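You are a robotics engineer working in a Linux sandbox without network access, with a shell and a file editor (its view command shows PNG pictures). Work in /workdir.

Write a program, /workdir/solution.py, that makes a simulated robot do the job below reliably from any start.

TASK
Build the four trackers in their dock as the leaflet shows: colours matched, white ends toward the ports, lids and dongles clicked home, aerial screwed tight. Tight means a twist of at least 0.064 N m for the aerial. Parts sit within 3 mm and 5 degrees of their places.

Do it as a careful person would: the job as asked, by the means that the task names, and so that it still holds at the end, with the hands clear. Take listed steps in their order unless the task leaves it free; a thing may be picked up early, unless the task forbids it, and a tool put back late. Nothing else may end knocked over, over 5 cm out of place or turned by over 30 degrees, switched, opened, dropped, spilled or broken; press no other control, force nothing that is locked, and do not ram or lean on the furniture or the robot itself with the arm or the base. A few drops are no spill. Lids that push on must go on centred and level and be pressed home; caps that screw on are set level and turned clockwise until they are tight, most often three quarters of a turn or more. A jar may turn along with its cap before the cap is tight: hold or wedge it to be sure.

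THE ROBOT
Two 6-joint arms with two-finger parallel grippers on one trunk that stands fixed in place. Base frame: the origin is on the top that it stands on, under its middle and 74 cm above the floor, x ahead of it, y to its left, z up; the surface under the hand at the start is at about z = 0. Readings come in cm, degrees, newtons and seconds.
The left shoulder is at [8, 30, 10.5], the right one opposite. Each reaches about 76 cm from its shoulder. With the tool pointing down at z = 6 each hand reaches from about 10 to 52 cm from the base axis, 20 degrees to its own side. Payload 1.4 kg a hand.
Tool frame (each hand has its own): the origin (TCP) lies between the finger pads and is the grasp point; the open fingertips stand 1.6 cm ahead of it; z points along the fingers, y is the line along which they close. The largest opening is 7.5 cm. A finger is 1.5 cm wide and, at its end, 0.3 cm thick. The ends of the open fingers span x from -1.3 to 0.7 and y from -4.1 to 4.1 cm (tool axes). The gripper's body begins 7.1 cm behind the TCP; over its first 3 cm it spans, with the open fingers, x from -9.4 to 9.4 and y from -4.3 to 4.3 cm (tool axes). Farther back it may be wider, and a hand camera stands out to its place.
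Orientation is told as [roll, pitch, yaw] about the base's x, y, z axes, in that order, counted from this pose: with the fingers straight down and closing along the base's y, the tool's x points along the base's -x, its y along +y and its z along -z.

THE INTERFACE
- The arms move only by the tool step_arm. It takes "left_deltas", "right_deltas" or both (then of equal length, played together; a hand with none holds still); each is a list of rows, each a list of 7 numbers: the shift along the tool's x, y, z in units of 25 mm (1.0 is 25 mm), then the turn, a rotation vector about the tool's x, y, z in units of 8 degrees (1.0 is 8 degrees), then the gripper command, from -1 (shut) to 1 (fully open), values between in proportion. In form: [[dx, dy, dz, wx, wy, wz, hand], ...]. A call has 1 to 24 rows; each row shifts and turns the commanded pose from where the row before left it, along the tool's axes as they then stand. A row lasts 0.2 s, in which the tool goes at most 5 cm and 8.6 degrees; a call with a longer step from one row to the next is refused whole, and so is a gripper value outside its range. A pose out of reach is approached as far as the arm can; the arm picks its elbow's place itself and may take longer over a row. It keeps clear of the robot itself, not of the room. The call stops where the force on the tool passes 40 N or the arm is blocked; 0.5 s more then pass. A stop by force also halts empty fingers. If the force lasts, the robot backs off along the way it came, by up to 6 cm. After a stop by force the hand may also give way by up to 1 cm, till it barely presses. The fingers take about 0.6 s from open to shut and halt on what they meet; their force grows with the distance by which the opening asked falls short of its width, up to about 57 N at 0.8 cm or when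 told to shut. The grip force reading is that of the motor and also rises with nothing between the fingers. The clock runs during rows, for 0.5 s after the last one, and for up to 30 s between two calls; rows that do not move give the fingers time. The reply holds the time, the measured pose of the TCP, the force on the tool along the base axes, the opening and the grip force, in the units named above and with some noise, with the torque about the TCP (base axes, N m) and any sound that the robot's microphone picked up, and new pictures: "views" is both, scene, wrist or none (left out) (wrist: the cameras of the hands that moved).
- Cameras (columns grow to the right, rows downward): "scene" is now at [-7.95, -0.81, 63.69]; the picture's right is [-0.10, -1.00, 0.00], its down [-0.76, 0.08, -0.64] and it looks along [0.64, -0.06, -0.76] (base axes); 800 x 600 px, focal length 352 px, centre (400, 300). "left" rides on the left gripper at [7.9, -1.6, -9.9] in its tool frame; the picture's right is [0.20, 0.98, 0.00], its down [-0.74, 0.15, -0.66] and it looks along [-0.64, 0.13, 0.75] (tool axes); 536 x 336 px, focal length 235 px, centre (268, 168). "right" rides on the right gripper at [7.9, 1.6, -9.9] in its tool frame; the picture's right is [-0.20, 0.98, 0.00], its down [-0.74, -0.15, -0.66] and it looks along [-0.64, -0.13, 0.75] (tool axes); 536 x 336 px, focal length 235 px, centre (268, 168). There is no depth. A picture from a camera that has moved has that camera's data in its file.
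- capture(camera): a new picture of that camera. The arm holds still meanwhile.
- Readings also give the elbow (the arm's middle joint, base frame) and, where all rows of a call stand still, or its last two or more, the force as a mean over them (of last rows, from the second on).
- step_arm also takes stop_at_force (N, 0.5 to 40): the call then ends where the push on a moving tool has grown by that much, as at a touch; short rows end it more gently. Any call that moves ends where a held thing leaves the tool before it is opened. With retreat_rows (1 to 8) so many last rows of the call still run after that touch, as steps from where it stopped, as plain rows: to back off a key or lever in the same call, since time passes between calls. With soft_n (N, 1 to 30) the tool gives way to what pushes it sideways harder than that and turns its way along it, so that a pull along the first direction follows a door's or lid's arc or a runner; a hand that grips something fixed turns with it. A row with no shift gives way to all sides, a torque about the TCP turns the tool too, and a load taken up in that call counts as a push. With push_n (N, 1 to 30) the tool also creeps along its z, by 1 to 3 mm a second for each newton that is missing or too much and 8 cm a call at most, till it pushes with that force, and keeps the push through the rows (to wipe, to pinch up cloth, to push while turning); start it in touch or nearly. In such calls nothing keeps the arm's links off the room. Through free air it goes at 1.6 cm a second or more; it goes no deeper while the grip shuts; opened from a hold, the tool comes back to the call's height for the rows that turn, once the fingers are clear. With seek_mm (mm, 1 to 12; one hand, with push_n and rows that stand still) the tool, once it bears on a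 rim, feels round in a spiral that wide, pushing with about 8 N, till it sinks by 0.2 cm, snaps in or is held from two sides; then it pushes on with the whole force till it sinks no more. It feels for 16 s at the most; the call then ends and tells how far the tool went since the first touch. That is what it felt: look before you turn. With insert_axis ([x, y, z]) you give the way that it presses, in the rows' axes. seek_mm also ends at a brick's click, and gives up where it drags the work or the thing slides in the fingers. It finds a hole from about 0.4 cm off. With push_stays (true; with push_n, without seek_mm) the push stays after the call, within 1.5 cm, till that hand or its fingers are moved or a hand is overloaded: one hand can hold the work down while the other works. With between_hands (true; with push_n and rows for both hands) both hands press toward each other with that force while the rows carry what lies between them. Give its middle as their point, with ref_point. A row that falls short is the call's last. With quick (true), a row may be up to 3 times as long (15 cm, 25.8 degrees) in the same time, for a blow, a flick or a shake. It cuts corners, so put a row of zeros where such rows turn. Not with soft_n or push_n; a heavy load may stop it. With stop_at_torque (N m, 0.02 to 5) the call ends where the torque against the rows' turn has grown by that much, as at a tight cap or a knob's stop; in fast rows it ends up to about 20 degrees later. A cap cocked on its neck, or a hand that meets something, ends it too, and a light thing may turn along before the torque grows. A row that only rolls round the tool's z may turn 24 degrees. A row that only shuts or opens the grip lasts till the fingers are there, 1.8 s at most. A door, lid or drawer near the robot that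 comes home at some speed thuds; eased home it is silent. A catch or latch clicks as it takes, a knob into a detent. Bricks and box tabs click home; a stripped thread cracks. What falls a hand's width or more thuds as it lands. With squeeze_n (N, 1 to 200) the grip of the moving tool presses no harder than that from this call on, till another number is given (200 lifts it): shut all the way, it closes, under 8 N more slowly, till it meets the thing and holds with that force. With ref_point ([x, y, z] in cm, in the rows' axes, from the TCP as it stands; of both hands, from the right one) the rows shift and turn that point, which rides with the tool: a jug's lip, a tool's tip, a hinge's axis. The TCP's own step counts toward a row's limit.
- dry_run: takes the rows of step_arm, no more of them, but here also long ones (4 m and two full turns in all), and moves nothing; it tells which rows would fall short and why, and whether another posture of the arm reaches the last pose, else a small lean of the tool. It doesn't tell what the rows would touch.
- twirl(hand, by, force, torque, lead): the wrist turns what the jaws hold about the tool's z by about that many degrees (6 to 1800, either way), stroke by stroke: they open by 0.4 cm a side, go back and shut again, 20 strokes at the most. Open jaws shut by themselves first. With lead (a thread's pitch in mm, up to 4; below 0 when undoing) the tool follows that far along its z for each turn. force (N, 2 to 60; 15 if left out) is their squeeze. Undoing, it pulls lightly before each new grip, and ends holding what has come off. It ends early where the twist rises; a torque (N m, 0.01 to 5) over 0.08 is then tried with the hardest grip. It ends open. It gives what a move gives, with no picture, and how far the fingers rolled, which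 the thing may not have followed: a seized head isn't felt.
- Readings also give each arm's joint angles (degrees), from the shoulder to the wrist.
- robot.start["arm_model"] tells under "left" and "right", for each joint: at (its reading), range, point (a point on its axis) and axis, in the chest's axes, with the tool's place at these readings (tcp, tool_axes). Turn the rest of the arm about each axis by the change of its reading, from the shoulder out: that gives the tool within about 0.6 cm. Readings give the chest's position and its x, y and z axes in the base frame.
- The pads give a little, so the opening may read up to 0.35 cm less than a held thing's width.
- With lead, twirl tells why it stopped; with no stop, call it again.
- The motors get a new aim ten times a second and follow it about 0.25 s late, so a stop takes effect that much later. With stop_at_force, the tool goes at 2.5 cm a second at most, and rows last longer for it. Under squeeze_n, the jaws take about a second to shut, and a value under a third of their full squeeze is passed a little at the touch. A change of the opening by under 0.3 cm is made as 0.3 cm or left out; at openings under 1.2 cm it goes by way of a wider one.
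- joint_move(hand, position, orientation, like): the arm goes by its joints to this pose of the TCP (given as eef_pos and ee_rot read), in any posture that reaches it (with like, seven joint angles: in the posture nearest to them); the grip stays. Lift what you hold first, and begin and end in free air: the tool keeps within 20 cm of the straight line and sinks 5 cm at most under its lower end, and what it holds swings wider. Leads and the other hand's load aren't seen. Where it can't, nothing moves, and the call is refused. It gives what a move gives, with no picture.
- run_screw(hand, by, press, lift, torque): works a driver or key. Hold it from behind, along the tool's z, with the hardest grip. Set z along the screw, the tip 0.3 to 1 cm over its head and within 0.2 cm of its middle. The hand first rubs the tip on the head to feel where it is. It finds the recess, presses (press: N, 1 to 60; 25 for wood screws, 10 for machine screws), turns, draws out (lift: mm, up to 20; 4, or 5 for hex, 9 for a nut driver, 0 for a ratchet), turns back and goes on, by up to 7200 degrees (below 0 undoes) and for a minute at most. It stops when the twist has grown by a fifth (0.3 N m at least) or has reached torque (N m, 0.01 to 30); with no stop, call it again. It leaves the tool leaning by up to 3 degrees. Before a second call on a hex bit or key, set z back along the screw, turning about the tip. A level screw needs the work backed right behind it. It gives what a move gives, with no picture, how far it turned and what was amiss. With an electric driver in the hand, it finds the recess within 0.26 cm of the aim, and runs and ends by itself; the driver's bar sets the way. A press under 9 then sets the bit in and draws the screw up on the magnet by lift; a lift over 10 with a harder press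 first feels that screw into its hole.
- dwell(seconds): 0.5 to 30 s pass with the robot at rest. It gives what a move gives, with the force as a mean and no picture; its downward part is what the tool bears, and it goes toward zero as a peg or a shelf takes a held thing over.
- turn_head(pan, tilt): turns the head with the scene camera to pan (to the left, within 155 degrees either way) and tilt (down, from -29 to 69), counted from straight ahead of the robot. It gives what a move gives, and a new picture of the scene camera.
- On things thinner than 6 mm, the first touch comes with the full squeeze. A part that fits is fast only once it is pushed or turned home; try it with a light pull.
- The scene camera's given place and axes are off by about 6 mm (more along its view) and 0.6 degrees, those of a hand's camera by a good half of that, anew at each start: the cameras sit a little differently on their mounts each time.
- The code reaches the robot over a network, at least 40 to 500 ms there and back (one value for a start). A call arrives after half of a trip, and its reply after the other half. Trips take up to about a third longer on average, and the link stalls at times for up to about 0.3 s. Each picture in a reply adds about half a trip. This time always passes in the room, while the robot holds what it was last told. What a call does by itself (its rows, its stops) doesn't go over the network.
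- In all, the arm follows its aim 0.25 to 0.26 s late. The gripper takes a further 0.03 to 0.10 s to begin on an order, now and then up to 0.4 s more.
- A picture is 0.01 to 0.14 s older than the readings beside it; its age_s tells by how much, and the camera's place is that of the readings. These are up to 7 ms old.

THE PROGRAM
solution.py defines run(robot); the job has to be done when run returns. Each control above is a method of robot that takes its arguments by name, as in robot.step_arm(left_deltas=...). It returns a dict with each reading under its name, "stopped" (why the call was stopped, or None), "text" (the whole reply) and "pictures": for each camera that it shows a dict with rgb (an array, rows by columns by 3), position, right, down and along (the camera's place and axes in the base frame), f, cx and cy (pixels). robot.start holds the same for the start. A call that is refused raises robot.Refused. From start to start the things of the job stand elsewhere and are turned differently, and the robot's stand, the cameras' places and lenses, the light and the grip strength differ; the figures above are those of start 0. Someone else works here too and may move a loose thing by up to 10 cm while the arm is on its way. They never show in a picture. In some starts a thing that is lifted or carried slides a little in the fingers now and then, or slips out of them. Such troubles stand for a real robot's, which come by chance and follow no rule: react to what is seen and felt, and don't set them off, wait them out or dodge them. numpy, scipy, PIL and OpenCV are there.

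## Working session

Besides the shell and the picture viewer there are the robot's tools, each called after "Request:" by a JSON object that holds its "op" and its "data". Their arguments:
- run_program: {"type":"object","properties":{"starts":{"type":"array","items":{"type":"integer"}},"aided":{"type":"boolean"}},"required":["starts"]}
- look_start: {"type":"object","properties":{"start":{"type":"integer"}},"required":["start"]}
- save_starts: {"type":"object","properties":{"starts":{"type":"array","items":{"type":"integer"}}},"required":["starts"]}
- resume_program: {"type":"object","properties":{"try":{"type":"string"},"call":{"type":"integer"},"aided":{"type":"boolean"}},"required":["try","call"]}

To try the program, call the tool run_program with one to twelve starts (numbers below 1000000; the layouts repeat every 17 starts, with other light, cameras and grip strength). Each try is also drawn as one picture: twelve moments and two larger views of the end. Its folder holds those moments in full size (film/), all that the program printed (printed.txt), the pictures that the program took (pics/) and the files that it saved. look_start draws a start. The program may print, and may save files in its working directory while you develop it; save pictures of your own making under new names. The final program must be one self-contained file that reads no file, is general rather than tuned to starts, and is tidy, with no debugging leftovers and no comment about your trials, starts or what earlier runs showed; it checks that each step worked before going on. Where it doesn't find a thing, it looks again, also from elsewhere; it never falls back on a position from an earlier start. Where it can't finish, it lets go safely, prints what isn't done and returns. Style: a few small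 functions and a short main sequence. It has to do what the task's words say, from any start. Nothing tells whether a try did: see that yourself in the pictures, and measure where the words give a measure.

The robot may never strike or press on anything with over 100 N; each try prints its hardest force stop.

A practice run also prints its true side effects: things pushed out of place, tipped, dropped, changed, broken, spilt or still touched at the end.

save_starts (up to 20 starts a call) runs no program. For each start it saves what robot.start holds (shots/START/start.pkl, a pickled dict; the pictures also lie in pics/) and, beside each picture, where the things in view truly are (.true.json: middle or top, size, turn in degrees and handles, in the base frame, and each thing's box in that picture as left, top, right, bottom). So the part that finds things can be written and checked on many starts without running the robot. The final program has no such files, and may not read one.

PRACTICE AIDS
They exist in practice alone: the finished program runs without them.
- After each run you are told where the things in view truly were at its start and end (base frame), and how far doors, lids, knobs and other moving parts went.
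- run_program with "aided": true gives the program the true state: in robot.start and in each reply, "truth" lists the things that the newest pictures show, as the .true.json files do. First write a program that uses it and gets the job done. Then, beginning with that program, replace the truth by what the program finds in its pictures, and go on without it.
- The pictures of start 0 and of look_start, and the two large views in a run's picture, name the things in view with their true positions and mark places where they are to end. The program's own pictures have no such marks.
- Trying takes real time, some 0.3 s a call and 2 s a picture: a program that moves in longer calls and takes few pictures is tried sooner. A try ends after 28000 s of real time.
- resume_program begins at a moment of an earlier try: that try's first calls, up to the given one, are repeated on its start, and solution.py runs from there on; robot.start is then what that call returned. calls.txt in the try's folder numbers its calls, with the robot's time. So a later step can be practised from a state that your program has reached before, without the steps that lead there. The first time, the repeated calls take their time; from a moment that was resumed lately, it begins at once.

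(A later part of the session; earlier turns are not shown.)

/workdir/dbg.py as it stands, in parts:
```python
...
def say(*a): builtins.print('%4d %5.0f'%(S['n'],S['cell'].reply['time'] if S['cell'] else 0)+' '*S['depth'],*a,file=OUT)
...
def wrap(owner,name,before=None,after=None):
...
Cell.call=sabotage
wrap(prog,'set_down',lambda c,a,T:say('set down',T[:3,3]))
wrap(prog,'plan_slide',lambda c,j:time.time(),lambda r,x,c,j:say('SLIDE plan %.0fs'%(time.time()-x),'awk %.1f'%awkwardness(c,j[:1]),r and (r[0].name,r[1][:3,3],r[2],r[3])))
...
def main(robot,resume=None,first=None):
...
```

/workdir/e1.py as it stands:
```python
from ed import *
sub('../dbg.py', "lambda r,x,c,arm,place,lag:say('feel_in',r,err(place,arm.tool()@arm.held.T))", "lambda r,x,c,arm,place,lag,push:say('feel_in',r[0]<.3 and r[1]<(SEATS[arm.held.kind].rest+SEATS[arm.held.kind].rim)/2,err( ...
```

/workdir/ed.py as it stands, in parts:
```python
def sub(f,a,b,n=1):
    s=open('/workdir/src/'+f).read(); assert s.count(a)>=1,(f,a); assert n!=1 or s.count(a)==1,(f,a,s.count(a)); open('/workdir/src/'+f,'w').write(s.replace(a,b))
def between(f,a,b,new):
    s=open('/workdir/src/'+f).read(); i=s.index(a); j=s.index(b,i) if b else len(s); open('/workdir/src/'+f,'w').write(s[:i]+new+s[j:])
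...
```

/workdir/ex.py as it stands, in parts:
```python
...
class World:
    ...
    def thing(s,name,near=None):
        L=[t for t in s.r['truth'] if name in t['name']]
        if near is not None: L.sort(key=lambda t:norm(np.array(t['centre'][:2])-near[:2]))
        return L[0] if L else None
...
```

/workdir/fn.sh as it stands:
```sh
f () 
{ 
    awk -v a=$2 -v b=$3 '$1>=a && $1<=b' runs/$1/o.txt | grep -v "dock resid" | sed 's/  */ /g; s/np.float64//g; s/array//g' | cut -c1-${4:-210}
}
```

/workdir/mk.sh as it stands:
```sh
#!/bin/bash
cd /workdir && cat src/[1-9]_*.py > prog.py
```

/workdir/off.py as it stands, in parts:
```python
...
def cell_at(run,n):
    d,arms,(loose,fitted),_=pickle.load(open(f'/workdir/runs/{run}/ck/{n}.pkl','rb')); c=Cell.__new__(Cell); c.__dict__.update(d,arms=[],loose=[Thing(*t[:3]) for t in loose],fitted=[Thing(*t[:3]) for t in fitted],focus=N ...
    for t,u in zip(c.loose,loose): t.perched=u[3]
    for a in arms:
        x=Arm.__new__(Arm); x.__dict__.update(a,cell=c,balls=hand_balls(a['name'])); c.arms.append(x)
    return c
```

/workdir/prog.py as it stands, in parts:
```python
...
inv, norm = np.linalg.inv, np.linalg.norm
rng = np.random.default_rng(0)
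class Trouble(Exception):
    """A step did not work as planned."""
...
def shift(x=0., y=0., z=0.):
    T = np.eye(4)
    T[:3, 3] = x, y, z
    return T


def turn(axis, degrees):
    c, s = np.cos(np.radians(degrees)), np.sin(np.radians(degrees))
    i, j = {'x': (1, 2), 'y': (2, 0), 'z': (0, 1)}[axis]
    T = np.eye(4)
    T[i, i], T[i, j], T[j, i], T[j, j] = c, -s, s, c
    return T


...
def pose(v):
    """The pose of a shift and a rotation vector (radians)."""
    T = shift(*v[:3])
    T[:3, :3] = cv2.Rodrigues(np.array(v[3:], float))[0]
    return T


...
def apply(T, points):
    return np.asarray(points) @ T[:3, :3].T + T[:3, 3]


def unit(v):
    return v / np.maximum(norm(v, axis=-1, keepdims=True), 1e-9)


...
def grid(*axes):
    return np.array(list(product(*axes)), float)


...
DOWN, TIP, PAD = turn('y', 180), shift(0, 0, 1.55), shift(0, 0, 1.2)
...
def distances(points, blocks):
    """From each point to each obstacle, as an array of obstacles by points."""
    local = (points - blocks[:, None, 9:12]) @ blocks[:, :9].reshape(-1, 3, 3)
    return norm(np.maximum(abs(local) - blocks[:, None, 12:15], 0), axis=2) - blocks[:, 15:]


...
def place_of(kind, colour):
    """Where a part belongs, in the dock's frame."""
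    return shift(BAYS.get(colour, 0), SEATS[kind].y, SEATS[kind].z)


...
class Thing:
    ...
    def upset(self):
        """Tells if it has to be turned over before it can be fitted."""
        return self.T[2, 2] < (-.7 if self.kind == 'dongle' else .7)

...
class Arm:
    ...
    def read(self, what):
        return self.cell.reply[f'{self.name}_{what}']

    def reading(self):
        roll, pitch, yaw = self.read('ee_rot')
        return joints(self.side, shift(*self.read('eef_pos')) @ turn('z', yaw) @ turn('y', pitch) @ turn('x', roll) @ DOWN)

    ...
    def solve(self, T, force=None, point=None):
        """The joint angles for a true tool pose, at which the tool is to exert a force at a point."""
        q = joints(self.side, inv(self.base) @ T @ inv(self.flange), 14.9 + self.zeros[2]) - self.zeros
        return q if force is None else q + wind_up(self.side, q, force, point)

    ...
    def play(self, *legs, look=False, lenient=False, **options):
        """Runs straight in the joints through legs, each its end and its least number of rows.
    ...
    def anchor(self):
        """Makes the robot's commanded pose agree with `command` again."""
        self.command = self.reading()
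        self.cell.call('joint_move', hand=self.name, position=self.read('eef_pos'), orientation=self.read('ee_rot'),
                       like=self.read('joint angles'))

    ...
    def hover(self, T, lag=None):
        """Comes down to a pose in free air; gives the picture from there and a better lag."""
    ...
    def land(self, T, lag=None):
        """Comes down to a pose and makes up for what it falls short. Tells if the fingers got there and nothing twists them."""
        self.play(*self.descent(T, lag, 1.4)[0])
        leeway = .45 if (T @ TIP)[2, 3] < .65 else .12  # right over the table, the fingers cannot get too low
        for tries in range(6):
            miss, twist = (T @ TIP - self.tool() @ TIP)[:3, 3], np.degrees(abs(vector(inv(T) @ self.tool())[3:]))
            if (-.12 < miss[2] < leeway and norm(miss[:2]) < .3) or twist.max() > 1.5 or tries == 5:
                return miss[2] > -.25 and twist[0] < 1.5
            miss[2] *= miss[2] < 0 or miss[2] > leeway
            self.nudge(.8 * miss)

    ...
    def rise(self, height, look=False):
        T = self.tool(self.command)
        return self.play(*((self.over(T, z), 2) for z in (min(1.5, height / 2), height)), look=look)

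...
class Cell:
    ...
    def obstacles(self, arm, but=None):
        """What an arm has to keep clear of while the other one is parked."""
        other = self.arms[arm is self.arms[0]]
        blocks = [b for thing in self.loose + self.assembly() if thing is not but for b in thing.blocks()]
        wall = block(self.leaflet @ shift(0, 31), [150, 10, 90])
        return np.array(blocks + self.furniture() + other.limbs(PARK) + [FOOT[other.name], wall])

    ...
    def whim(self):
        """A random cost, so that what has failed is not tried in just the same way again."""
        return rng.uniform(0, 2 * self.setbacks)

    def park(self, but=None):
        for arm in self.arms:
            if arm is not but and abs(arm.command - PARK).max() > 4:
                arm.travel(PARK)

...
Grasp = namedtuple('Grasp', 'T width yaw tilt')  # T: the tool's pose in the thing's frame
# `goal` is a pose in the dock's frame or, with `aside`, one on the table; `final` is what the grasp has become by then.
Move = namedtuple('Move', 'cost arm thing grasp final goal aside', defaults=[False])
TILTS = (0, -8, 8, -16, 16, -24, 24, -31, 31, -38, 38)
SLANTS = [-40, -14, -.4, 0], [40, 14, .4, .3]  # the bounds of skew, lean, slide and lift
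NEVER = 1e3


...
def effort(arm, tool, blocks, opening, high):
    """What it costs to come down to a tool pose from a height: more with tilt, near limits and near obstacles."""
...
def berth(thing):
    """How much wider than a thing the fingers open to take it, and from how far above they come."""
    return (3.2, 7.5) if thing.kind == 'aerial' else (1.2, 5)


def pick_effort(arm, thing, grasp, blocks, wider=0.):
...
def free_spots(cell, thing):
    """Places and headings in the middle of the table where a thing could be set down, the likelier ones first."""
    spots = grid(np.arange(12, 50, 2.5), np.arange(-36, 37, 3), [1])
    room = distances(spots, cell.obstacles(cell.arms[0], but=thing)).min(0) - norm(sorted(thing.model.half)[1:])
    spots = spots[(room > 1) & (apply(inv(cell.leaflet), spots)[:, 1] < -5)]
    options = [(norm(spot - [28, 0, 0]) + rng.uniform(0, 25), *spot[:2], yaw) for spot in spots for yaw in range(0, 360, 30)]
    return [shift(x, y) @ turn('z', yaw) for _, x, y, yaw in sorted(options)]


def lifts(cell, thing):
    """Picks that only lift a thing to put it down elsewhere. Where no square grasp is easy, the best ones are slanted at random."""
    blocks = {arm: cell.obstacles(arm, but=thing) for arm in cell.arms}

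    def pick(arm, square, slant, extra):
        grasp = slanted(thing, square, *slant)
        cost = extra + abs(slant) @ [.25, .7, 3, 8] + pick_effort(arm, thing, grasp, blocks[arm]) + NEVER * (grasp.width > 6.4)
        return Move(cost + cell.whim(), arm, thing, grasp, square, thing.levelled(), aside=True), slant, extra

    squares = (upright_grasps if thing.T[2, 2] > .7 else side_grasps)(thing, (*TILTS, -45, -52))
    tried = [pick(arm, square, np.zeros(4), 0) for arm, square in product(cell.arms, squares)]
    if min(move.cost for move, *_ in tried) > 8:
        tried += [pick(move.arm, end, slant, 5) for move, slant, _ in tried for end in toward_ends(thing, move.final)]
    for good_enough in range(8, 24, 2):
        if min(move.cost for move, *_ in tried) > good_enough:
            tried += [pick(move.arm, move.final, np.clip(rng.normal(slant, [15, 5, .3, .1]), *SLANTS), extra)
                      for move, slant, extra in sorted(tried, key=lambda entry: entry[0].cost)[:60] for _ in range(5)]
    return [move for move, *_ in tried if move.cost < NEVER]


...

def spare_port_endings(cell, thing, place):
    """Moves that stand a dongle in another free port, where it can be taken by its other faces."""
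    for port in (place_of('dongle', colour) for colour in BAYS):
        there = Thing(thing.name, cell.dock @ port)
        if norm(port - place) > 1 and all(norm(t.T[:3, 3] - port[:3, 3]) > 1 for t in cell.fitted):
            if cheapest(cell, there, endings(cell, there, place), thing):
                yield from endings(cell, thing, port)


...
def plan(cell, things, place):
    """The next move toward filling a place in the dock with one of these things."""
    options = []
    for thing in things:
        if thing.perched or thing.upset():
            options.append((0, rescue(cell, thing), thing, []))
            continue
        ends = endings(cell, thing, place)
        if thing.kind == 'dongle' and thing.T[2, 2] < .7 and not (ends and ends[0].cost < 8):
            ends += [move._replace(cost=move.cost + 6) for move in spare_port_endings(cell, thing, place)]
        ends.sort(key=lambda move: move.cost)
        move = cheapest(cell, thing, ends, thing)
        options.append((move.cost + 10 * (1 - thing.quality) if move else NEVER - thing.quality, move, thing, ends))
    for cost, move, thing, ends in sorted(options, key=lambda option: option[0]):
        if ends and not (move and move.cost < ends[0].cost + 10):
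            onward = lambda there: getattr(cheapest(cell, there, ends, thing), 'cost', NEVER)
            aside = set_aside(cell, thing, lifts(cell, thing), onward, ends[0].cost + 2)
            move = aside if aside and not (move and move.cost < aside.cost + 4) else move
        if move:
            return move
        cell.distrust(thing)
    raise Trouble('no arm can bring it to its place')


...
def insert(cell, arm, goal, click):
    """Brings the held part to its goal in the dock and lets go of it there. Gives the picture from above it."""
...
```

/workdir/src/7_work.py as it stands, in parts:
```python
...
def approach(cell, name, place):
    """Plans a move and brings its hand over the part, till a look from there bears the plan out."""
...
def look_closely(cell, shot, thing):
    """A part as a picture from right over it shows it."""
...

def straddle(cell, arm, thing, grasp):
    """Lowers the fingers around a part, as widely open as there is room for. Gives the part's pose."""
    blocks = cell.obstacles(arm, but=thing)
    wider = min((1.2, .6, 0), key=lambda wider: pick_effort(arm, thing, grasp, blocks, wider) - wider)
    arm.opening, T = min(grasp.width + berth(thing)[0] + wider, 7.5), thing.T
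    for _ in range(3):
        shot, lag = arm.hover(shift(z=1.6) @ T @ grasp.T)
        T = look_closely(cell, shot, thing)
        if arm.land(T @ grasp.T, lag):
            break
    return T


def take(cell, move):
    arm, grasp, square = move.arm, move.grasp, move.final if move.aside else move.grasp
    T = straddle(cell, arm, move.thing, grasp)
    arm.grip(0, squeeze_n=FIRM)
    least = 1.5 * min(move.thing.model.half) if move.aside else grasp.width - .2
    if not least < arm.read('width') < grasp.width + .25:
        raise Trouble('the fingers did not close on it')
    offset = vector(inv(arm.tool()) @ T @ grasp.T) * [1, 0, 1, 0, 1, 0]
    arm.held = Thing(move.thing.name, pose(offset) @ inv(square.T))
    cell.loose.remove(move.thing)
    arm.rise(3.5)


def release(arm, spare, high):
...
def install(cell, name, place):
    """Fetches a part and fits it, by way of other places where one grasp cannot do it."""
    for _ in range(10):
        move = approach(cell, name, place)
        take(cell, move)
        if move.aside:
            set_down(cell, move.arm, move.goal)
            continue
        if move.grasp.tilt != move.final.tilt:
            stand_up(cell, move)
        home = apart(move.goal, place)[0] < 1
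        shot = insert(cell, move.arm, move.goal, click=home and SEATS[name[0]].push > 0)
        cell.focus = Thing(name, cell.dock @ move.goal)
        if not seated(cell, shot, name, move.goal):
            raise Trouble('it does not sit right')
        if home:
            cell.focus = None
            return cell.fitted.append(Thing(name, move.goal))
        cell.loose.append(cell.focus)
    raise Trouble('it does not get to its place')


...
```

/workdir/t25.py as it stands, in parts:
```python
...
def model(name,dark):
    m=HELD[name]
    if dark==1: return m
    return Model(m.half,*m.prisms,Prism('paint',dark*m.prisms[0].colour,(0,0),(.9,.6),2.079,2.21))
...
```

```bash
cd /workdir; cat > e9.py <<'EOF'
from ed import *
sub(P,'''# `goal` is a pose in the dock's frame or, with `aside`, one on the table; `final` is what the grasp has become by then.
''','''# `goal` is a pose in the dock's frame or, with `aside`, one on the table; `final` is what the grasp has become by then.
# A grasp of no width drags the thing to its goal.
''')
sub(P,"NEVER = 1e3\n","NEVER, MIDDLE = 1e3, np.array([28, 0, 0])\n")
sub(P,"norm(spot - [28, 0, 0])","norm(spot - MIDDLE)")
sub(P,'''def lifts(cell, thing):''','''def square_grasps(thing):
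    return (upright_grasps if thing.T[2, 2] > .7 else side_grasps)(thing, (*TILTS, -45, -52))


def lifts(cell, thing):''')
sub(P,'''    squares = (upright_grasps if thing.T[2, 2] > .7 else side_grasps)(thing, (*TILTS, -45, -52))
    tried = [pick(arm, square, np.zeros(4), 0) for arm, square in product(cell.arms, squares)]
''','''    tried = [pick(arm, square, np.zeros(4), 0) for arm, square in product(cell.arms, square_grasps(thing))]
''')
sub(P,'''def spare_port_endings(''','''def presses(arm, top):
    """Tool poses, leaning at random toward the arm's base, that set the shut fingers on a point."""
    outward = np.degrees(np.arctan2(top[1] - 30 * arm.side, top[0] - 6))
    for yaw, lean, roll in rng.uniform([-60, 0, -115], [60, 58, 115], (300, 3)):
        R = turn('z', outward + yaw) @ DOWN @ turn('y', -lean) @ turn('z', roll)
        tips = apply(R, grid((-.6, .68), (-.3, .3), [1.5]))
        yield shift(*top - np.average(tips, 0, np.exp(-10 * tips[:, 2]))) @ R


def plan_drag(cell, thing):
    """A move that draws a thing which is hard to take to where that is easier, or at least toward the middle."""
    blocks, half = {arm: cell.obstacles(arm, but=thing) for arm in cell.arms}, thing.model.half
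    top = apply(thing.T, [0, 0, .55 * (thing.kind == 'dongle')]) + [0, 0, abs(thing.T[2, :3]) @ half]
    core, grasps = apply(thing.T, grid(*[(-1, 0, 1)] * 3) * (half - .35)), list(product(cell.arms, square_grasps(thing)))
    hardship = lambda T: min(40, *(pick_effort(arm, Thing(thing.name, T), grasp, blocks[arm]) for arm, grasp in grasps))
    if top[2] > 2.6 or (here := hardship(thing.T)) < 12:
        return None
    hands = [(effort(arm, tool, blocks[arm], 1.2, 5), arm, tool) for arm in cell.arms for tool in presses(arm, top)]
    hands, moves = sorted(hands, key=lambda hand: hand[0])[:10], []
    for angle, length in product(range(0, 360, 15), (4, 8)):
        way, steps = turn('z', angle)[:3, 0], np.arange(1, length + 1)
        gaps = np.array([distances(core + step * way, np.vstack([*blocks.values()])).min() for step in steps])
        further = norm(top + length * way - MIDDLE) - max(25, norm(top - MIDDLE))
        if (gaps < steps / 10).any() or further > 2:
            continue
        onward = lambda arm, tool: max(effort(arm, shift(*step * way) @ tool, blocks[arm], 1.2, 5) for step in steps[1::2])
        cost, arm, tool = min(((cost + onward(arm, tool), arm, tool) for cost, arm, tool in hands), key=lambda hand: hand[0])
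        goal, grasp = shift(*length * way) @ thing.T, Grasp(inv(thing.T) @ tool, 0, 0, 0)
        if cost < NEVER and (gain := here - hardship(goal) - further / 2) > 1:
            moves.append(Move(cost / 4 - gain + cell.whim(), arm, thing, grasp, grasp, goal, aside=True))
    return min(moves, key=lambda move: move.cost, default=None)


def spare_port_endings(''')
sub(P,'''            move = aside if aside and not (move and move.cost < aside.cost + 4) else move
''','''            move = aside if aside and not (move and move.cost < aside.cost + 4) else move
        if (ends or thing.perched or thing.upset()) and not (move and move.cost < 18 + sum(end.cost for end in ends[:1])):
            move = plan_drag(cell, thing) or move
''')
between(W,'def straddle(','def take(','''def straddle(cell, arm, thing, grasp):
    """Lowers the fingers around a part, at first as widely open as there is room for. Gives the part's pose."""
    blocks, T = cell.obstacles(arm, but=thing), thing.T
    wider = min((1.2, .6, 0), key=lambda wider: pick_effort(arm, thing, grasp, blocks, wider) - wider)
    for extra in (wider, 0, wider / 2):
        arm.opening = min(grasp.width + berth(thing)[0] + extra, 7.5) if grasp.width else 0
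        shot, lag = arm.hover(shift(z=1.6) @ T @ grasp.T)
        T = look_closely(cell, shot, thing)
        if arm.land(T @ grasp.T, lag) or extra == wider / 2 and (arm.tool() @ TIP - T @ grasp.T @ TIP)[2, 3] < .7:
            return T
        arm.rise(1.6)
    raise Trouble('the fingers do not get down to it')


def drag(cell, move):
    """Presses on a part with the shut fingers and draws it along the table."""
    arm, T = move.arm, straddle(cell, move.arm, move.thing, move.grasp)
    way = (move.goal - move.thing.T)[:3, 3]
    stages = [(shift(*k * way) @ T @ move.grasp.T, 3 * unit(k * way) - [0, 0, 4]) for k in np.linspace(0, 1, 5)]
    arm.play(*((arm.solve(tool, force, apply(tool, TIP[:3, 3])), 4) for tool, force in stages), lenient=True)
    move.thing.T, move.thing.perched = shift(*way) @ T, False
    arm.play((arm.reading(), 2))
    arm.rise(5)


''')
sub(W,'''        move = approach(cell, name, place)
        take(cell, move)
''','''        move = approach(cell, name, place)
        if not move.grasp.width:
            drag(cell, move)
            continue
        take(cell, move)
''')
sub(A,'''            if (-.12 < miss[2] < leeway and norm(miss[:2]) < .3) or twist.max() > 1.5 or tries == 5:
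''','''            blocked = twist.max() > 1.5 or miss[2] < 0 and self.read('force')[2] > 5
            if blocked or tries == 5 or -.12 < miss[2] < leeway and norm(miss[:2]) < .3:
''')
sub('../dbg.py',"wrap(prog,'set_down'","wrap(prog,'drag',lambda c,m:say('DRAG',m.thing.T[:2,3],'to',m.goal[:2,3],'lean %.0f'%np.degrees(np.arccos(-(m.thing.T@m.grasp.T)[2,2]))))\nwrap(prog,'set_down'")
EOF
cat ed.py; python3 e9.py; ./mk.sh; grep -n "def straddle" -A16 src/7_work.py | head -30; cat off.py
```

```text
def sub(f,a,b,n=1):
    s=open('/workdir/src/'+f).read(); assert s.count(a)>=1,(f,a); assert n!=1 or s.count(a)==1,(f,a,s.count(a)); open('/workdir/src/'+f,'w').write(s.replace(a,b))
def between(f,a,b,new):
    s=open('/workdir/src/'+f).read(); i=s.index(a); j=s.index(b,i) if b else len(s); open('/workdir/src/'+f,'w').write(s[:i]+new+s[j:])
G,TH,V,A,C,P,W='1_geometry.py','2_things.py','3_vision.py','4_arm.py','5_cell.py','6_plan.py','7_work.py'
36:def straddle(cell, arm, thing, grasp):
37-    """Lowers the fingers around a part, at first as widely open as there is room for. Gives the part's pose."""
38-    blocks, T = cell.obstacles(arm, but=thing), thing.T
39-    wider = min((1.2, .6, 0), key=lambda wider: pick_effort(arm, thing, grasp, blocks, wider) - wider)
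40-    for extra in (wider, 0, wider / 2):
41-        arm.opening = min(grasp.width + berth(thing)[0] + extra, 7.5) if grasp.width else 0
42-        shot, lag = arm.hover(shift(z=1.6) @ T @ grasp.T)
43-        T = look_closely(cell, shot, thing)
44-        if arm.land(T @ grasp.T, lag) or extra == wider / 2 and (arm.tool() @ TIP - T @ grasp.T @ TIP)[2, 3] < .7:
45-            return T
46-        arm.rise(1.6)
47-    raise Trouble('the fingers do not get down to it')
48-
49-
50-def drag(cell, move):
51-    """Presses on a part with the shut fingers and draws it along the table."""
52-    arm, T = move.arm, straddle(cell, move.arm, move.thing, move.grasp)
"""offline cell from a checkpoint"""
import pickle,time,sys
from prog import *
np.set_printoptions(precision=2,suppress=True,linewidth=200)
def cell_at(run,n):
    d,arms,(loose,fitted),_=pickle.load(open(f'/workdir/runs/{run}/ck/{n}.pkl','rb')); c=Cell.__new__(Cell); c.__dict__.update(d,arms=[],loose=[Thing(*t[:3]) for t in loose],fitted=[Thing(*t[:3]) for t in fitted],focus=None,distrusted=[],visited=[])
    for t,u in zip(c.loose,loose): t.perched=u[3]
    for a in arms:
        x=Arm.__new__(Arm); x.__dict__.update(a,cell=c,balls=hand_balls(a['name'])); c.arms.append(x)
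    return c
```

```bash
cd /workdir; cat > e9.py <<'EOF'
from ed import *
between(W,'    for extra in (wider, 0, wider / 2):','def drag(','''    for again, extra in enumerate((wider, 0, wider / 2)):
        if again:
            arm.rise(1.6)
        arm.opening = min(grasp.width + berth(thing)[0] + extra, 7.5) if grasp.width else 0
        shot, lag = arm.hover(shift(z=1.6) @ T @ grasp.T)
        T = look_closely(cell, shot, thing)
        if arm.land(T @ grasp.T, lag):
            break
    if (arm.tool() @ TIP - T @ grasp.T @ TIP)[2, 3] > .7:
        raise Trouble('the fingers do not get down to it')
    return T


''')
EOF
python3 e9.py; ./mk.sh; export OMP_NUM_THREADS=1; cat > t63.py <<'EOF'
from off import *
for n in (449,483,521):
    c=cell_at('076_start292',n); th=max([t for t in c.loose if t.name==('dongle','yellow')],key=lambda t:t.quality)
    for k in range(4):
        t=time.time(); m=plan(c,[th],place_of('dongle','yellow'))
        print(n,'%.0fs'%(time.time()-t),th.T[:3,3],'width',m.grasp.width,'cost %.1f'%m.cost,m.goal[:3,3],'lean %.0f'%np.degrees(np.arccos(-(th.T@m.grasp.T)[2,2])),m.arm.solve(th.T@m.grasp.T).round())
        if m.grasp.width: break
        th.T=m.goal; th.perched=False
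EOF
python3 t63.py
```

```text
449 8s [ 67.1  -31.72   0.58] width 0 cost 1.8 [ 69.17 -23.99   0.58] lean 31 [-4. 55. 55. 42. 95. 99.]
449 8s [ 69.17 -23.99   0.58] width 0 cost -35.8 [ 61.17 -23.99   0.58] lean 33 [  2.  61.  45.  44.  92. 100.]
449 3s [ 61.17 -23.99   0.58] width 4.4 cost 14.6 [17.    9.    0.59] lean 31 [ 10.  57.  47.  56. 111.  38.]
483 4s [ 72.13 -33.48   0.94] width 0 cost 3.7 [ 72.13 -25.48   0.94] lean 41 [-6. 64. 41. 38. 98. 86.]
483 7s [ 72.13 -25.48   0.94] width 0 cost -30.4 [ 64.4  -23.41   0.94] lean 45 [  8.  60.  54.  25.  97. -98.]
483 2s [ 64.4  -23.41   0.94] width 4.4 cost 15.3 [19.5   6.    0.59] lean 35 [  2.  60.  43.  51.  70. -40.]
521 8s [ 73.4  -32.24   0.55] width 0 cost 2.1 [ 67.75 -26.59   0.55] lean 44 [ -1.  63.  47.  29.  83. -93.]
521 8s [ 67.75 -26.59   0.55] width 0 cost -31.6 [ 60.82 -22.59   0.55] lean 30 [  9.  63.  41.  50. 100. -95.]
521 3s [ 60.82 -22.59   0.55] width 4.4 cost 18.8 [29.5   9.    0.59] lean 31 [  3.  56.  49.  55.  69. -39.]
```

```bash
cd /workdir; cat > solution.py <<'EOF'
import sys
sys.path.insert(0, '/workdir')
import dbg, prog
from prog import *
dbg.VERB, dbg.KEEP = True, True
def first(c):
    arm=c.arms[1]; arm.anchor(); arm.opening=7.2; arm.rise(6); c.park()
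def run(robot):
    dbg.main(robot,'/workdir/runs/076_start292/ck/449.pkl',first)
EOF
```

```text
(no output)
```

Request:
{"op": "resume_program", "data": {"try": "076_start292", "call": 466, "aided": true}}

```text
start 292: the program ran to its end; ended at 1984 s after 185 calls; force stops 0; side effects: none; picture: runs/079_start292/film.png
truly, at the start (base frame, cm): charging dock middle [23.0, -9.8, 1.8], turned 50.0 degrees; red tracker shell middle [19.8, 22.8, 1.0], turned -179.0 degrees; battery middle [-1.2, 8.6, 0.8], turned -134.0 degrees; yellow tracker shell middle [-12.4, 0.6, 1.0], turned -127.0 degrees; battery middle [14.2, 4.3, 0.8], turned 57.0 degrees; green tracker shell middle [8.2, 14.8, 1.0], turned 12.0 degrees; battery middle [20.1, 7.8, 0.8], turned 153.0 degrees; blue tracker shell middle [-6.5, -16.7, 1.0], turned 81.0 degrees; battery middle [25.6, 12.3, 0.8], turned 162.0 degrees; tracker lid middle [57.1, -24.8, 0.7], turned 118.0 degrees; tracker lid middle [27.7, -30.3, 0.7], turned -43.0 degrees; yellow dongle middle [66.6, -32.4, 0.7], turned 144.0 degrees; tracker lid middle [47.9, -16.1, 0.7], turned -117.0 degrees; green dongle middle [38.7, -35.7, 0.6], turned 115.0 degrees; tracker lid middle [39.0, -12.9, 0.7], turned -65.0 degrees; blue dongle middle [47.1, -33.9, 0.6], turned -74.0 degrees
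truly, at the end (base frame, cm): charging dock middle [23.0, -9.7, 1.8], turned 50.0 degrees; red tracker shell middle [18.0, -19.1, 3.0], turned 50.0 degrees; yellow tracker shell middle [22.4, -13.8, 3.0], turned 50.0 degrees; green tracker shell middle [26.9, -8.5, 3.0], turned 50.0 degrees; blue tracker shell middle [31.4, -3.0, 3.0], turned 50.0 degrees; tracker lid middle [31.4, -3.0, 4.3], turned 50.0 degrees; red dongle middle [12.9, -15.0, 3.9], turned 50.0 degrees; tracker lid middle [22.4, -13.8, 4.3], turned 50.0 degrees; yellow dongle middle [17.4, -9.6, 3.8], turned -129.0 degrees; tracker lid middle [26.9, -8.5, 4.3], turned -130.0 degrees; green dongle middle [21.9, -4.2, 3.8], turned 50.0 degrees; tracker lid middle [18.0, -19.1, 4.3], turned 50.0 degrees; blue dongle middle [26.3, 1.2, 3.8], turned -130.0 degrees; aerial middle [19.7, -6.9, 6.9], turned 50.0 degrees; leaflet middle [52.4, 6.5, 13.3], turned -45.0 degrees
498 Trying again: the fingers did not close on it.
634 All four trackers are built.
calls 634 fitted 17 real 281s
```

```bash
cd /workdir; . ./fn.sh; f 079_start292 449 500 190 | head -50
```

```text
 449 1485 anchor: tool off command mm [523.4, -211.0, 64.5] deg [65.8, 3.6, 150.4] lean 46.4
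 452 1492 === install ('dongle', 'yellow') -3.5 real 2s
 452 1492 plan 7.8s right ('dongle', 'yellow') [ 67.1 -31.7 0.6] q0.97 yaw 0 tilt 0 0 cost 2.1 ASIDE [ 69.17 -23.99] up [ 0. 1. -0.]->[ 0. 1. -0.]
 453 1504 notice im1 gone [] new []
 453 1504 DRAG [ 67.55 -32.44] to [ 69.17 -23.99] lean 33
 454 1507 straddle q0.62 mm [1.7, -0.6, 0.4] deg [-0.0, -0.3, 0.0] im2
 456 1510 land False 1 open 0.0 mm [-1.6, 6.4, -2.9] deg [-1.6, 0.2, -0.2] z/cmd 6.8/-6.5/1N 6.1/-11.9/2N
 458 1514 straddle q0.50 mm [1.3, -0.4, -1.0] deg [0.0, 0.0, 0.0] im3
 460 1518 land False 1 open 0.0 mm [-1.0, 6.7, -2.9] deg [-2.0, 0.3, 0.0] z/cmd 6.8/-2.9/0N 6.3/-8.3/3N
 462 1522 straddle q0.42 mm [3.1, -1.0, -1.2] deg [0.0, 0.2, -0.0] im4
 464 1525 land False 1 open 0.0 mm [-0.1, 6.6, -3.3] deg [-1.9, 0.1, -0.1] z/cmd 7.0/-0.4/2N 6.6/-5.9/3N
 464 1525 straddle moved mm [3.1, -1.0, -1.2] deg [0.0, 0.2, -0.0] true-est [-7.2, -0.4, 2.9] yaw 139/146 tilt 93 landed mm [-0.1, 6.6, -3.3] deg [-1.9, 0.1, -0.1]
 467 1532 plan 11.2s right ('dongle', 'yellow') [ 68.8 -23.9 0.5] q0.64 yaw 0 tilt 0 0 cost -33.9 ASIDE [ 61.92 -19.92] up [ 0. 1. -0.]->[ 0. 1. -0.]
 469 1551 notice im5 gone [] new []
 469 1551 plan 12.7s right ('dongle', 'yellow') [ 69. -22.1 0.6] q0.75 yaw 0 tilt 0 0 cost -34.0 ASIDE [ 61.28 -24.2 ] up [ 0. 1. -0.]->[ 0. 1. -0.]
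 471 1571 notice im6 gone [] new []
 471 1571 DRAG [ 68.71 -23.24] to [ 61.28 -24.2 ] lean 33
 472 1574 straddle q0.36 mm [-1.0, 0.2, -0.6] deg [0.0, -0.0, -0.0] im7
 475 1578 land False 2 open 0.0 mm [1.9, 5.1, -1.4] deg [-1.6, 0.5, -0.2] z/cmd 8.3/-1.3/2N 4.7/-7.9/0N 4.4/-11.5/2N
 477 1582 straddle q0.37 mm [-0.7, 0.1, -0.1] deg [0.0, -0.0, -0.0] im8
 480 1586 land False 2 open 0.0 mm [2.2, 5.2, -1.5] deg [-1.7, 0.7, -0.1] z/cmd 5.3/-0.9/1N 4.6/-5.1/1N 4.6/-8.7/3N
 482 1590 straddle q0.35 mm [-1.6, 0.3, 0.8] deg [0.0, -0.1, -0.0] im9
 485 1595 land False 2 open 0.0 mm [1.1, 6.0, -1.1] deg [-1.8, 0.2, -0.3] z/cmd 6.5/-1.0/1N 4.6/-6.2/2N 4.4/-9.8/1N
 485 1595 straddle moved mm [-1.6, 0.3, 0.8] deg [0.0, -0.1, -0.0] true-est [-3.9, -1.3, 0.4] yaw 142/145 tilt 90 landed mm [1.1, 6.0, -1.1] deg [-1.8, 0.2, -0.3]
 488 1602 plan 2.4s right ('dongle', 'yellow') [ 61.5 -24.2 0.6] q0.66 yaw 0 tilt -31 -31 cost 16.6 ASIDE [19.5 6. ] up [ 0. 1. -0.]->[0. 1. 0.]
 489 1608 notice im10 gone [] new []
 489 1608 plan 2.4s right ('dongle', 'yellow') [ 61.2 -22.7 0.9] q0.75 yaw 180 tilt -31 -31 cost 17.0 ASIDE [19.5 3. ] up [-1. 0. 0.]->[-1. 0. 0.]
 490 1614 notice im11 gone [] new []
 491 1618 straddle q0.37 mm [0.6, 0.1, -0.9] deg [-0.1, 0.0, -0.0] im12
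 497 1625 land True 5 open 3.6 mm [-0.9, 0.0, -1.3] deg [0.1, -0.5, -0.3] z/cmd 1.8/-1.3/2N 1.9/-2.7/1N 1.8/-4.2/1N 1.8/-5.6/2N 1.8/-7.0/3N 1.7/-8.4/4N
 497 1625 straddle moved mm [0.6, 0.1, -0.9] deg [-0.1, 0.0, -0.0] true-est [-5.5, -0.3, -1.8] yaw 138/98 tilt 90 landed mm [-0.9, 0.0, -1.3] deg [0.1, -0.5, -0.3]
 498 1626 !! take the fingers did not close on it
 498 1626 !! install the fingers did not close on it
 498 1626 PRINT Trying again: the fingers did not close on it.
 498 1626 recover
```

```bash
cd /workdir; cat > e9.py <<'EOF'
from ed import *
sub(W," + extra, 7.5) if grasp.width else 0"," + extra, 7.5)")
sub(W,'''    arm, T = move.arm, straddle(cell, move.arm, move.thing, move.grasp)
    way = (move.goal - move.thing.T)[:3, 3]
''','''    arm, way = move.arm, (move.goal - move.thing.T)[:3, 3]
    arm.opening = 0
    shot, lag = arm.hover(shift(z=1.6) @ move.thing.T @ move.grasp.T)
    T = look_closely(cell, shot, move.thing)
    arm.land(T @ move.grasp.T, lag)
''')
EOF
python3 e9.py; ./mk.sh; cp -r src src_079; awk 'length>120 {print FILENAME":"FNR": "$0}' src/*.py | sed 's/^src\///; s/_[a-z]*\.py//'
```

```text
1:119:     bend = np.arccos(np.clip((r * r + z * z - UPPER ** 2 - FORE ** 2) / (2 * UPPER * FORE), -1, np.cos(np.radians(straightest))))
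1:135:     axes = np.array([-side * F[0][:3, 2], F[1][:3, 1], F[2][:3, 1], F[3][:3, 1], -side * F[4][:3, 0], -side * F[5][:3, 2]])
1:144:         back, thick = np.interp(-z, [-1.5, 3.1, 4.9], [-.6, -4.9, -8.4]), np.interp(-z, [-1.5, 1.17, 6.7], [.3, .75, 3.06])
1:146:         for x, y, s in product(np.linspace(back + r, .7 - r, 3 + int(-back / 1.4)), np.linspace(r, thick - r, 2 + (z < -3)), (1, -1)):
2:30:     """A body of prisms, with points along its edges; shiny prisms have none, as they may be lighter or darker than the table."""
2:78:                    Prism('hole', BLACK, (x, PORT_Y), (.625, .254), -1, 0), Prism('hole', GREY, (x, BAY_Y), (2.25, 3.04), -.5, 0)]
2:97:                      paint((.33, .35, .41), (0, 0), (1.12, 1.12), .705, 1.12), paint(WHITE, (0, 0), (.33, .33), .705, .33))
3:42:         shot.toned = lambda rgb: .4 * tone(rgb) + np.clip(chroma(rgb) @ key / (key @ key) - .1, 0, .5)[..., None] * unit(key)
3:177:     """How well the colours of a model's upper faces agree with the picture; small marks count for more than their area."""
3:208:     seen, merit = sample(shot.rgb, uv[None])[0], np.array([16 * plug_shows(shot, model, T, others) if lying else 0. for T in poses])
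3:233:     """Only a part's top bears print: above 0 if the face in view agrees with that, below 0 if not, 0 if neither shows."""
3:246:                                  for s in (-1, 1) for a, b, *span in lines for t in np.linspace(*span)]).transpose(1, 0, 2)
3:252:     T, agreed, _ = max((fit(shot, edges_at, inv(MOUNT[name]), spread, np.eye(4)) for spread in spreads), key=lambda found: found[1])
3:260: PALETTE = {**HUES, 'wood': WOOD, 'dark': (.3, .3, .33), 'table': (1, 1, 1), 'shade': (.72, .72, .72), 'tan': (1, .88, .7)}
3:364:     probes = [(p, HUES[colour]) for colour in BAYS for p in marks[colour] + [(BAYS[colour] + s, -5.9) for s in (-1.4, 1.4)]]
3:374:             found.append((merit.max(), shift(*middle, DOCK_TOP) @ turn('z', 1.5 * merit.argmax()) @ shift(*-np.array(mark))))
3:427:         self.gains = np.float32(np.hstack([(unexplained - misfit(t)) * shot.free[::2, ::2] * (1 - too_wide) for t in tints]))
3:438:     """Climbs by random steps, from many poses resting on the scene around a point, to the one that explains the pictures best."""
3:445:         """A pose is lifted out of the scene; floating and leaning count against it, the more with nothing to lean on."""
3:455:         return Rotation.from_rotvec(np.outer(rng.uniform(0, 2 * np.pi, len(faces)), [0, 0, 1])).as_matrix() @ FACES[faces, :3, :3]
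3:458:     places = places[np.argsort(-merit(yawed(rng.integers(0, 6, len(places))), places))[rng.integers(0, 40, len(chains))]]
3:464:         rotations, places = (turns @ rotations[:, None]).reshape(-1, 3, 3), (places[:, None] + steps[..., :3]).reshape(-1, 3)
4:11:         aim = np.average([*ends, [ends[n % 2][0], *PARK[1:]]], 0, rng.random(3) ** 2) + rng.normal(0, [25, 30, 30, 35, 30, 35])
4:36:         self.base, self.zeros, self.flange = about([6, 30 * self.side, 10.5], pose(error[:6])), error[6:12], pose(error[12:])
4:43:         return joints(self.side, shift(*self.read('eef_pos')) @ turn('z', yaw) @ turn('y', pitch) @ turn('x', roll) @ DOWN)
4:78:         hand, radii = apply(F[6], np.vstack([self.spread(opening), *load])), np.r_[self.balls[:, 3], np.zeros(len(load))]
4:148:         for vias in [[], *([np.mean(pair, 0)] for pair in lifted), *lifted, *raised, np.c_[ends[:, :1], [PARK[1:]] * 2]]:
4:161:         """Legs that come down on a pose always in the same way, so that the joints trail by a known lag; and that lag."""
4:180:         J = np.array([vector(inv(here) @ self.tool(self.command + step) @ TIP) for step in np.eye(6)]) * [1, 1, 1, 12, 12, 12]
4:184:         """Comes down to a pose and makes up for what it falls short. Tells if the fingers got there and nothing twists them."""
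4:196:         """Goes down in small steps till the arm stays behind its command. Tells if that was before the fingers got low."""
4:212:         hand = [(FINGER[part] + [0, width / 2, 0]) * [1, s, 1] for s in (-1, 1) for part in ([0, 1, 2, 4, 5, 6], [2, 3, 5, 6])]
5:16:         self.robot, self.reply, self.sounds, self.setbacks, self.slid, self.tight = robot, robot.start, '', 0, False, False
5:88:         self.belief, self.variance = belief, self.variance - gain @ H @ self.variance + np.diag([1e-5] * 3 + [1e-4] * 42)
5:104:                 height = .15 if eye[2] - thing.T[2, 3] > .5 * distance else .7  # seen from the side, the arm's sag shows
5:111:         hidden = [outline(b) for b in self.furniture()[:2]] + [apply(t.T, CORNERS * t.model.half) for t in self.assembly()]
5:124:             if thing.quality > (.3 if self.lacks(thing.name, SURE) else SURE) and not any(map(thing.overlaps, self.loose)):
5:221:             shot = self.view_anew(arm, apply(self.dock, [rng.uniform(-8, 8), 0, 0]), 3 if sighted < 2 else 2, 18.5, been)
5:251:         likely = cv2.blur(np.float32(likely & (FROM_BASE[::5, ::5] < 62)), (4, 4)) * (apply(inv(self.leaflet), points)[..., 1] < 10)
5:276:                 return [thing for thing in found if thing.perched or thing.upset() or not self.off_dock(thing)][:1] or found
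6:16:     return Grasp(shift(z=height) @ turn('z', yaw) @ DOWN @ turn('y', tilt) @ inv(TIP), 2 * half[int(yaw % 180 == 0)], yaw, tilt)
6:35:         tips = foot @ shift(z=max(.35 + .55 * abs(np.sin(np.radians(tilt))), half[2] - .2, 2 * half[2] - 1.1)) @ turn('z', yaw)
6:48:     """A grasp turned about the vertical, leant along the way that it closes, and shifted; the fingers square the thing again."""
6:79:     sunk = max(0, abs(thing.T[2, :3]) @ thing.model.half - thing.T[2, 3])  # then the table seems that much too low as well
6:83:     return cost + NEVER * (cost < NEVER and arm.clearance(arm.solve(tool), blocks, grasp.width) < 0)  # it would grip a neighbour too
6:134:     for wall, lean in product(walls, np.minimum([60, 45, 72], abs(tilt_of(held) - move.final.tilt) + np.array([0, -12, 12]))):
6:138:             options.append((max(0, 20 - room) + max(0, lean - 60) + 60 * (1 + poses[0][2, 2]) + cell.whim(), wall, poses))
6:140:         ends = shift(*1.5 * wall[:3, 1]) @ poses[0], poses[0], poses[3], poses[-1], wall @ shift(0, 2, -1) @ inv(wall) @ poses[-1]
6:165:     options = [(norm(spot - MIDDLE) + rng.uniform(0, 25), *spot[:2], yaw) for spot in spots for yaw in range(0, 360, 30)]
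6:174:     """Picks that only lift a thing to put it down elsewhere. Where no square grasp is easy, the best ones are slanted at random."""
6:179:         cost = extra + abs(slant) @ [.25, .7, 3, 8] + pick_effort(arm, thing, grasp, blocks[arm]) + NEVER * (grasp.width > 6.4)
6:193:     """Picks that turn a thing a quarter nearer to upright: the hand leans one way to take it, the other way to put it down."""
6:209:         cost, i = min((pick.cost + pick_effort(pick.arm, Thing(thing.name, spot @ pick.goal), pick.final, blocks[pick.arm]), i)
6:238:     core, grasps = apply(thing.T, grid(*[(-1, 0, 1)] * 3) * (half - .35)), list(product(cell.arms, square_grasps(thing)))
6:250:         onward = lambda arm, tool: max(effort(arm, shift(*step * way) @ tool, blocks[arm], 1.2, 5) for step in steps[1::2])
6:251:         cost, arm, tool = min(((cost + onward(arm, tool), arm, tool) for cost, arm, tool in hands), key=lambda hand: hand[0])
6:269:     return sum(min([40] + [move.cost for move in endings(cell, Thing(name, cell.dock @ place), place)]) for name, place in jobs)
6:273:     """The best way to push the dock a little along, if that eases these jobs: an arm, its pose, the direction and how far."""
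6:308:         if (ends or thing.perched or thing.upset()) and not (move and move.cost < 18 + sum(end.cost for end in ends[:1])):
7:100:     """Fits the held part from each guess (a pose, its covariance, its pivot and a handicap). Tells how well the best agrees."""
7:134:         turned = [about(pads[:3, 3], pose([0, 0, 0, *np.radians(angle) * pads[:3, 1]])) @ T for angle in range(-48, 49, 8)]
7:135:         refit(cell, arm, shot, dock, [(T, doubt(.3, .04, .3, 1, 5, 1), pads, 0) for T in turned], max(.55, agreed + .15))
7:142:     """Finds how a slim part is tilted in the fingers, by the level in the dock's frame that its foot stands on, if any."""
7:147:     dock, sole = cell.dock if dock is None else dock, CORNERS[::2] * [*SEATS[part.kind].corner, part.model.half[2] - .07]
7:187:         if touching and (abs(tilt - end) < 7 or abs(tilt - end) < 16 and effort(arm, tool, cell.obstacles(arm), move.grasp.width, 3) < 9):
7:214:     stages = [(-.25, depth - .2, 1, [0, 0, -2.5], 3), *((0, depth - .2, 1, [x, y, -2.5], rows) for x, y, rows in pushes),
7:220:         start, room = cornered(part, foot, signs, -.25, depth + .1, 1), min(arm.self_clearance(q, width) for q, _ in legs[:7])
7:446:     left = [f'{colour or "the"} {kind}' for kind, colour in pending(cell)] + ['tightening the aerial'] * (not cell.tight)
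```

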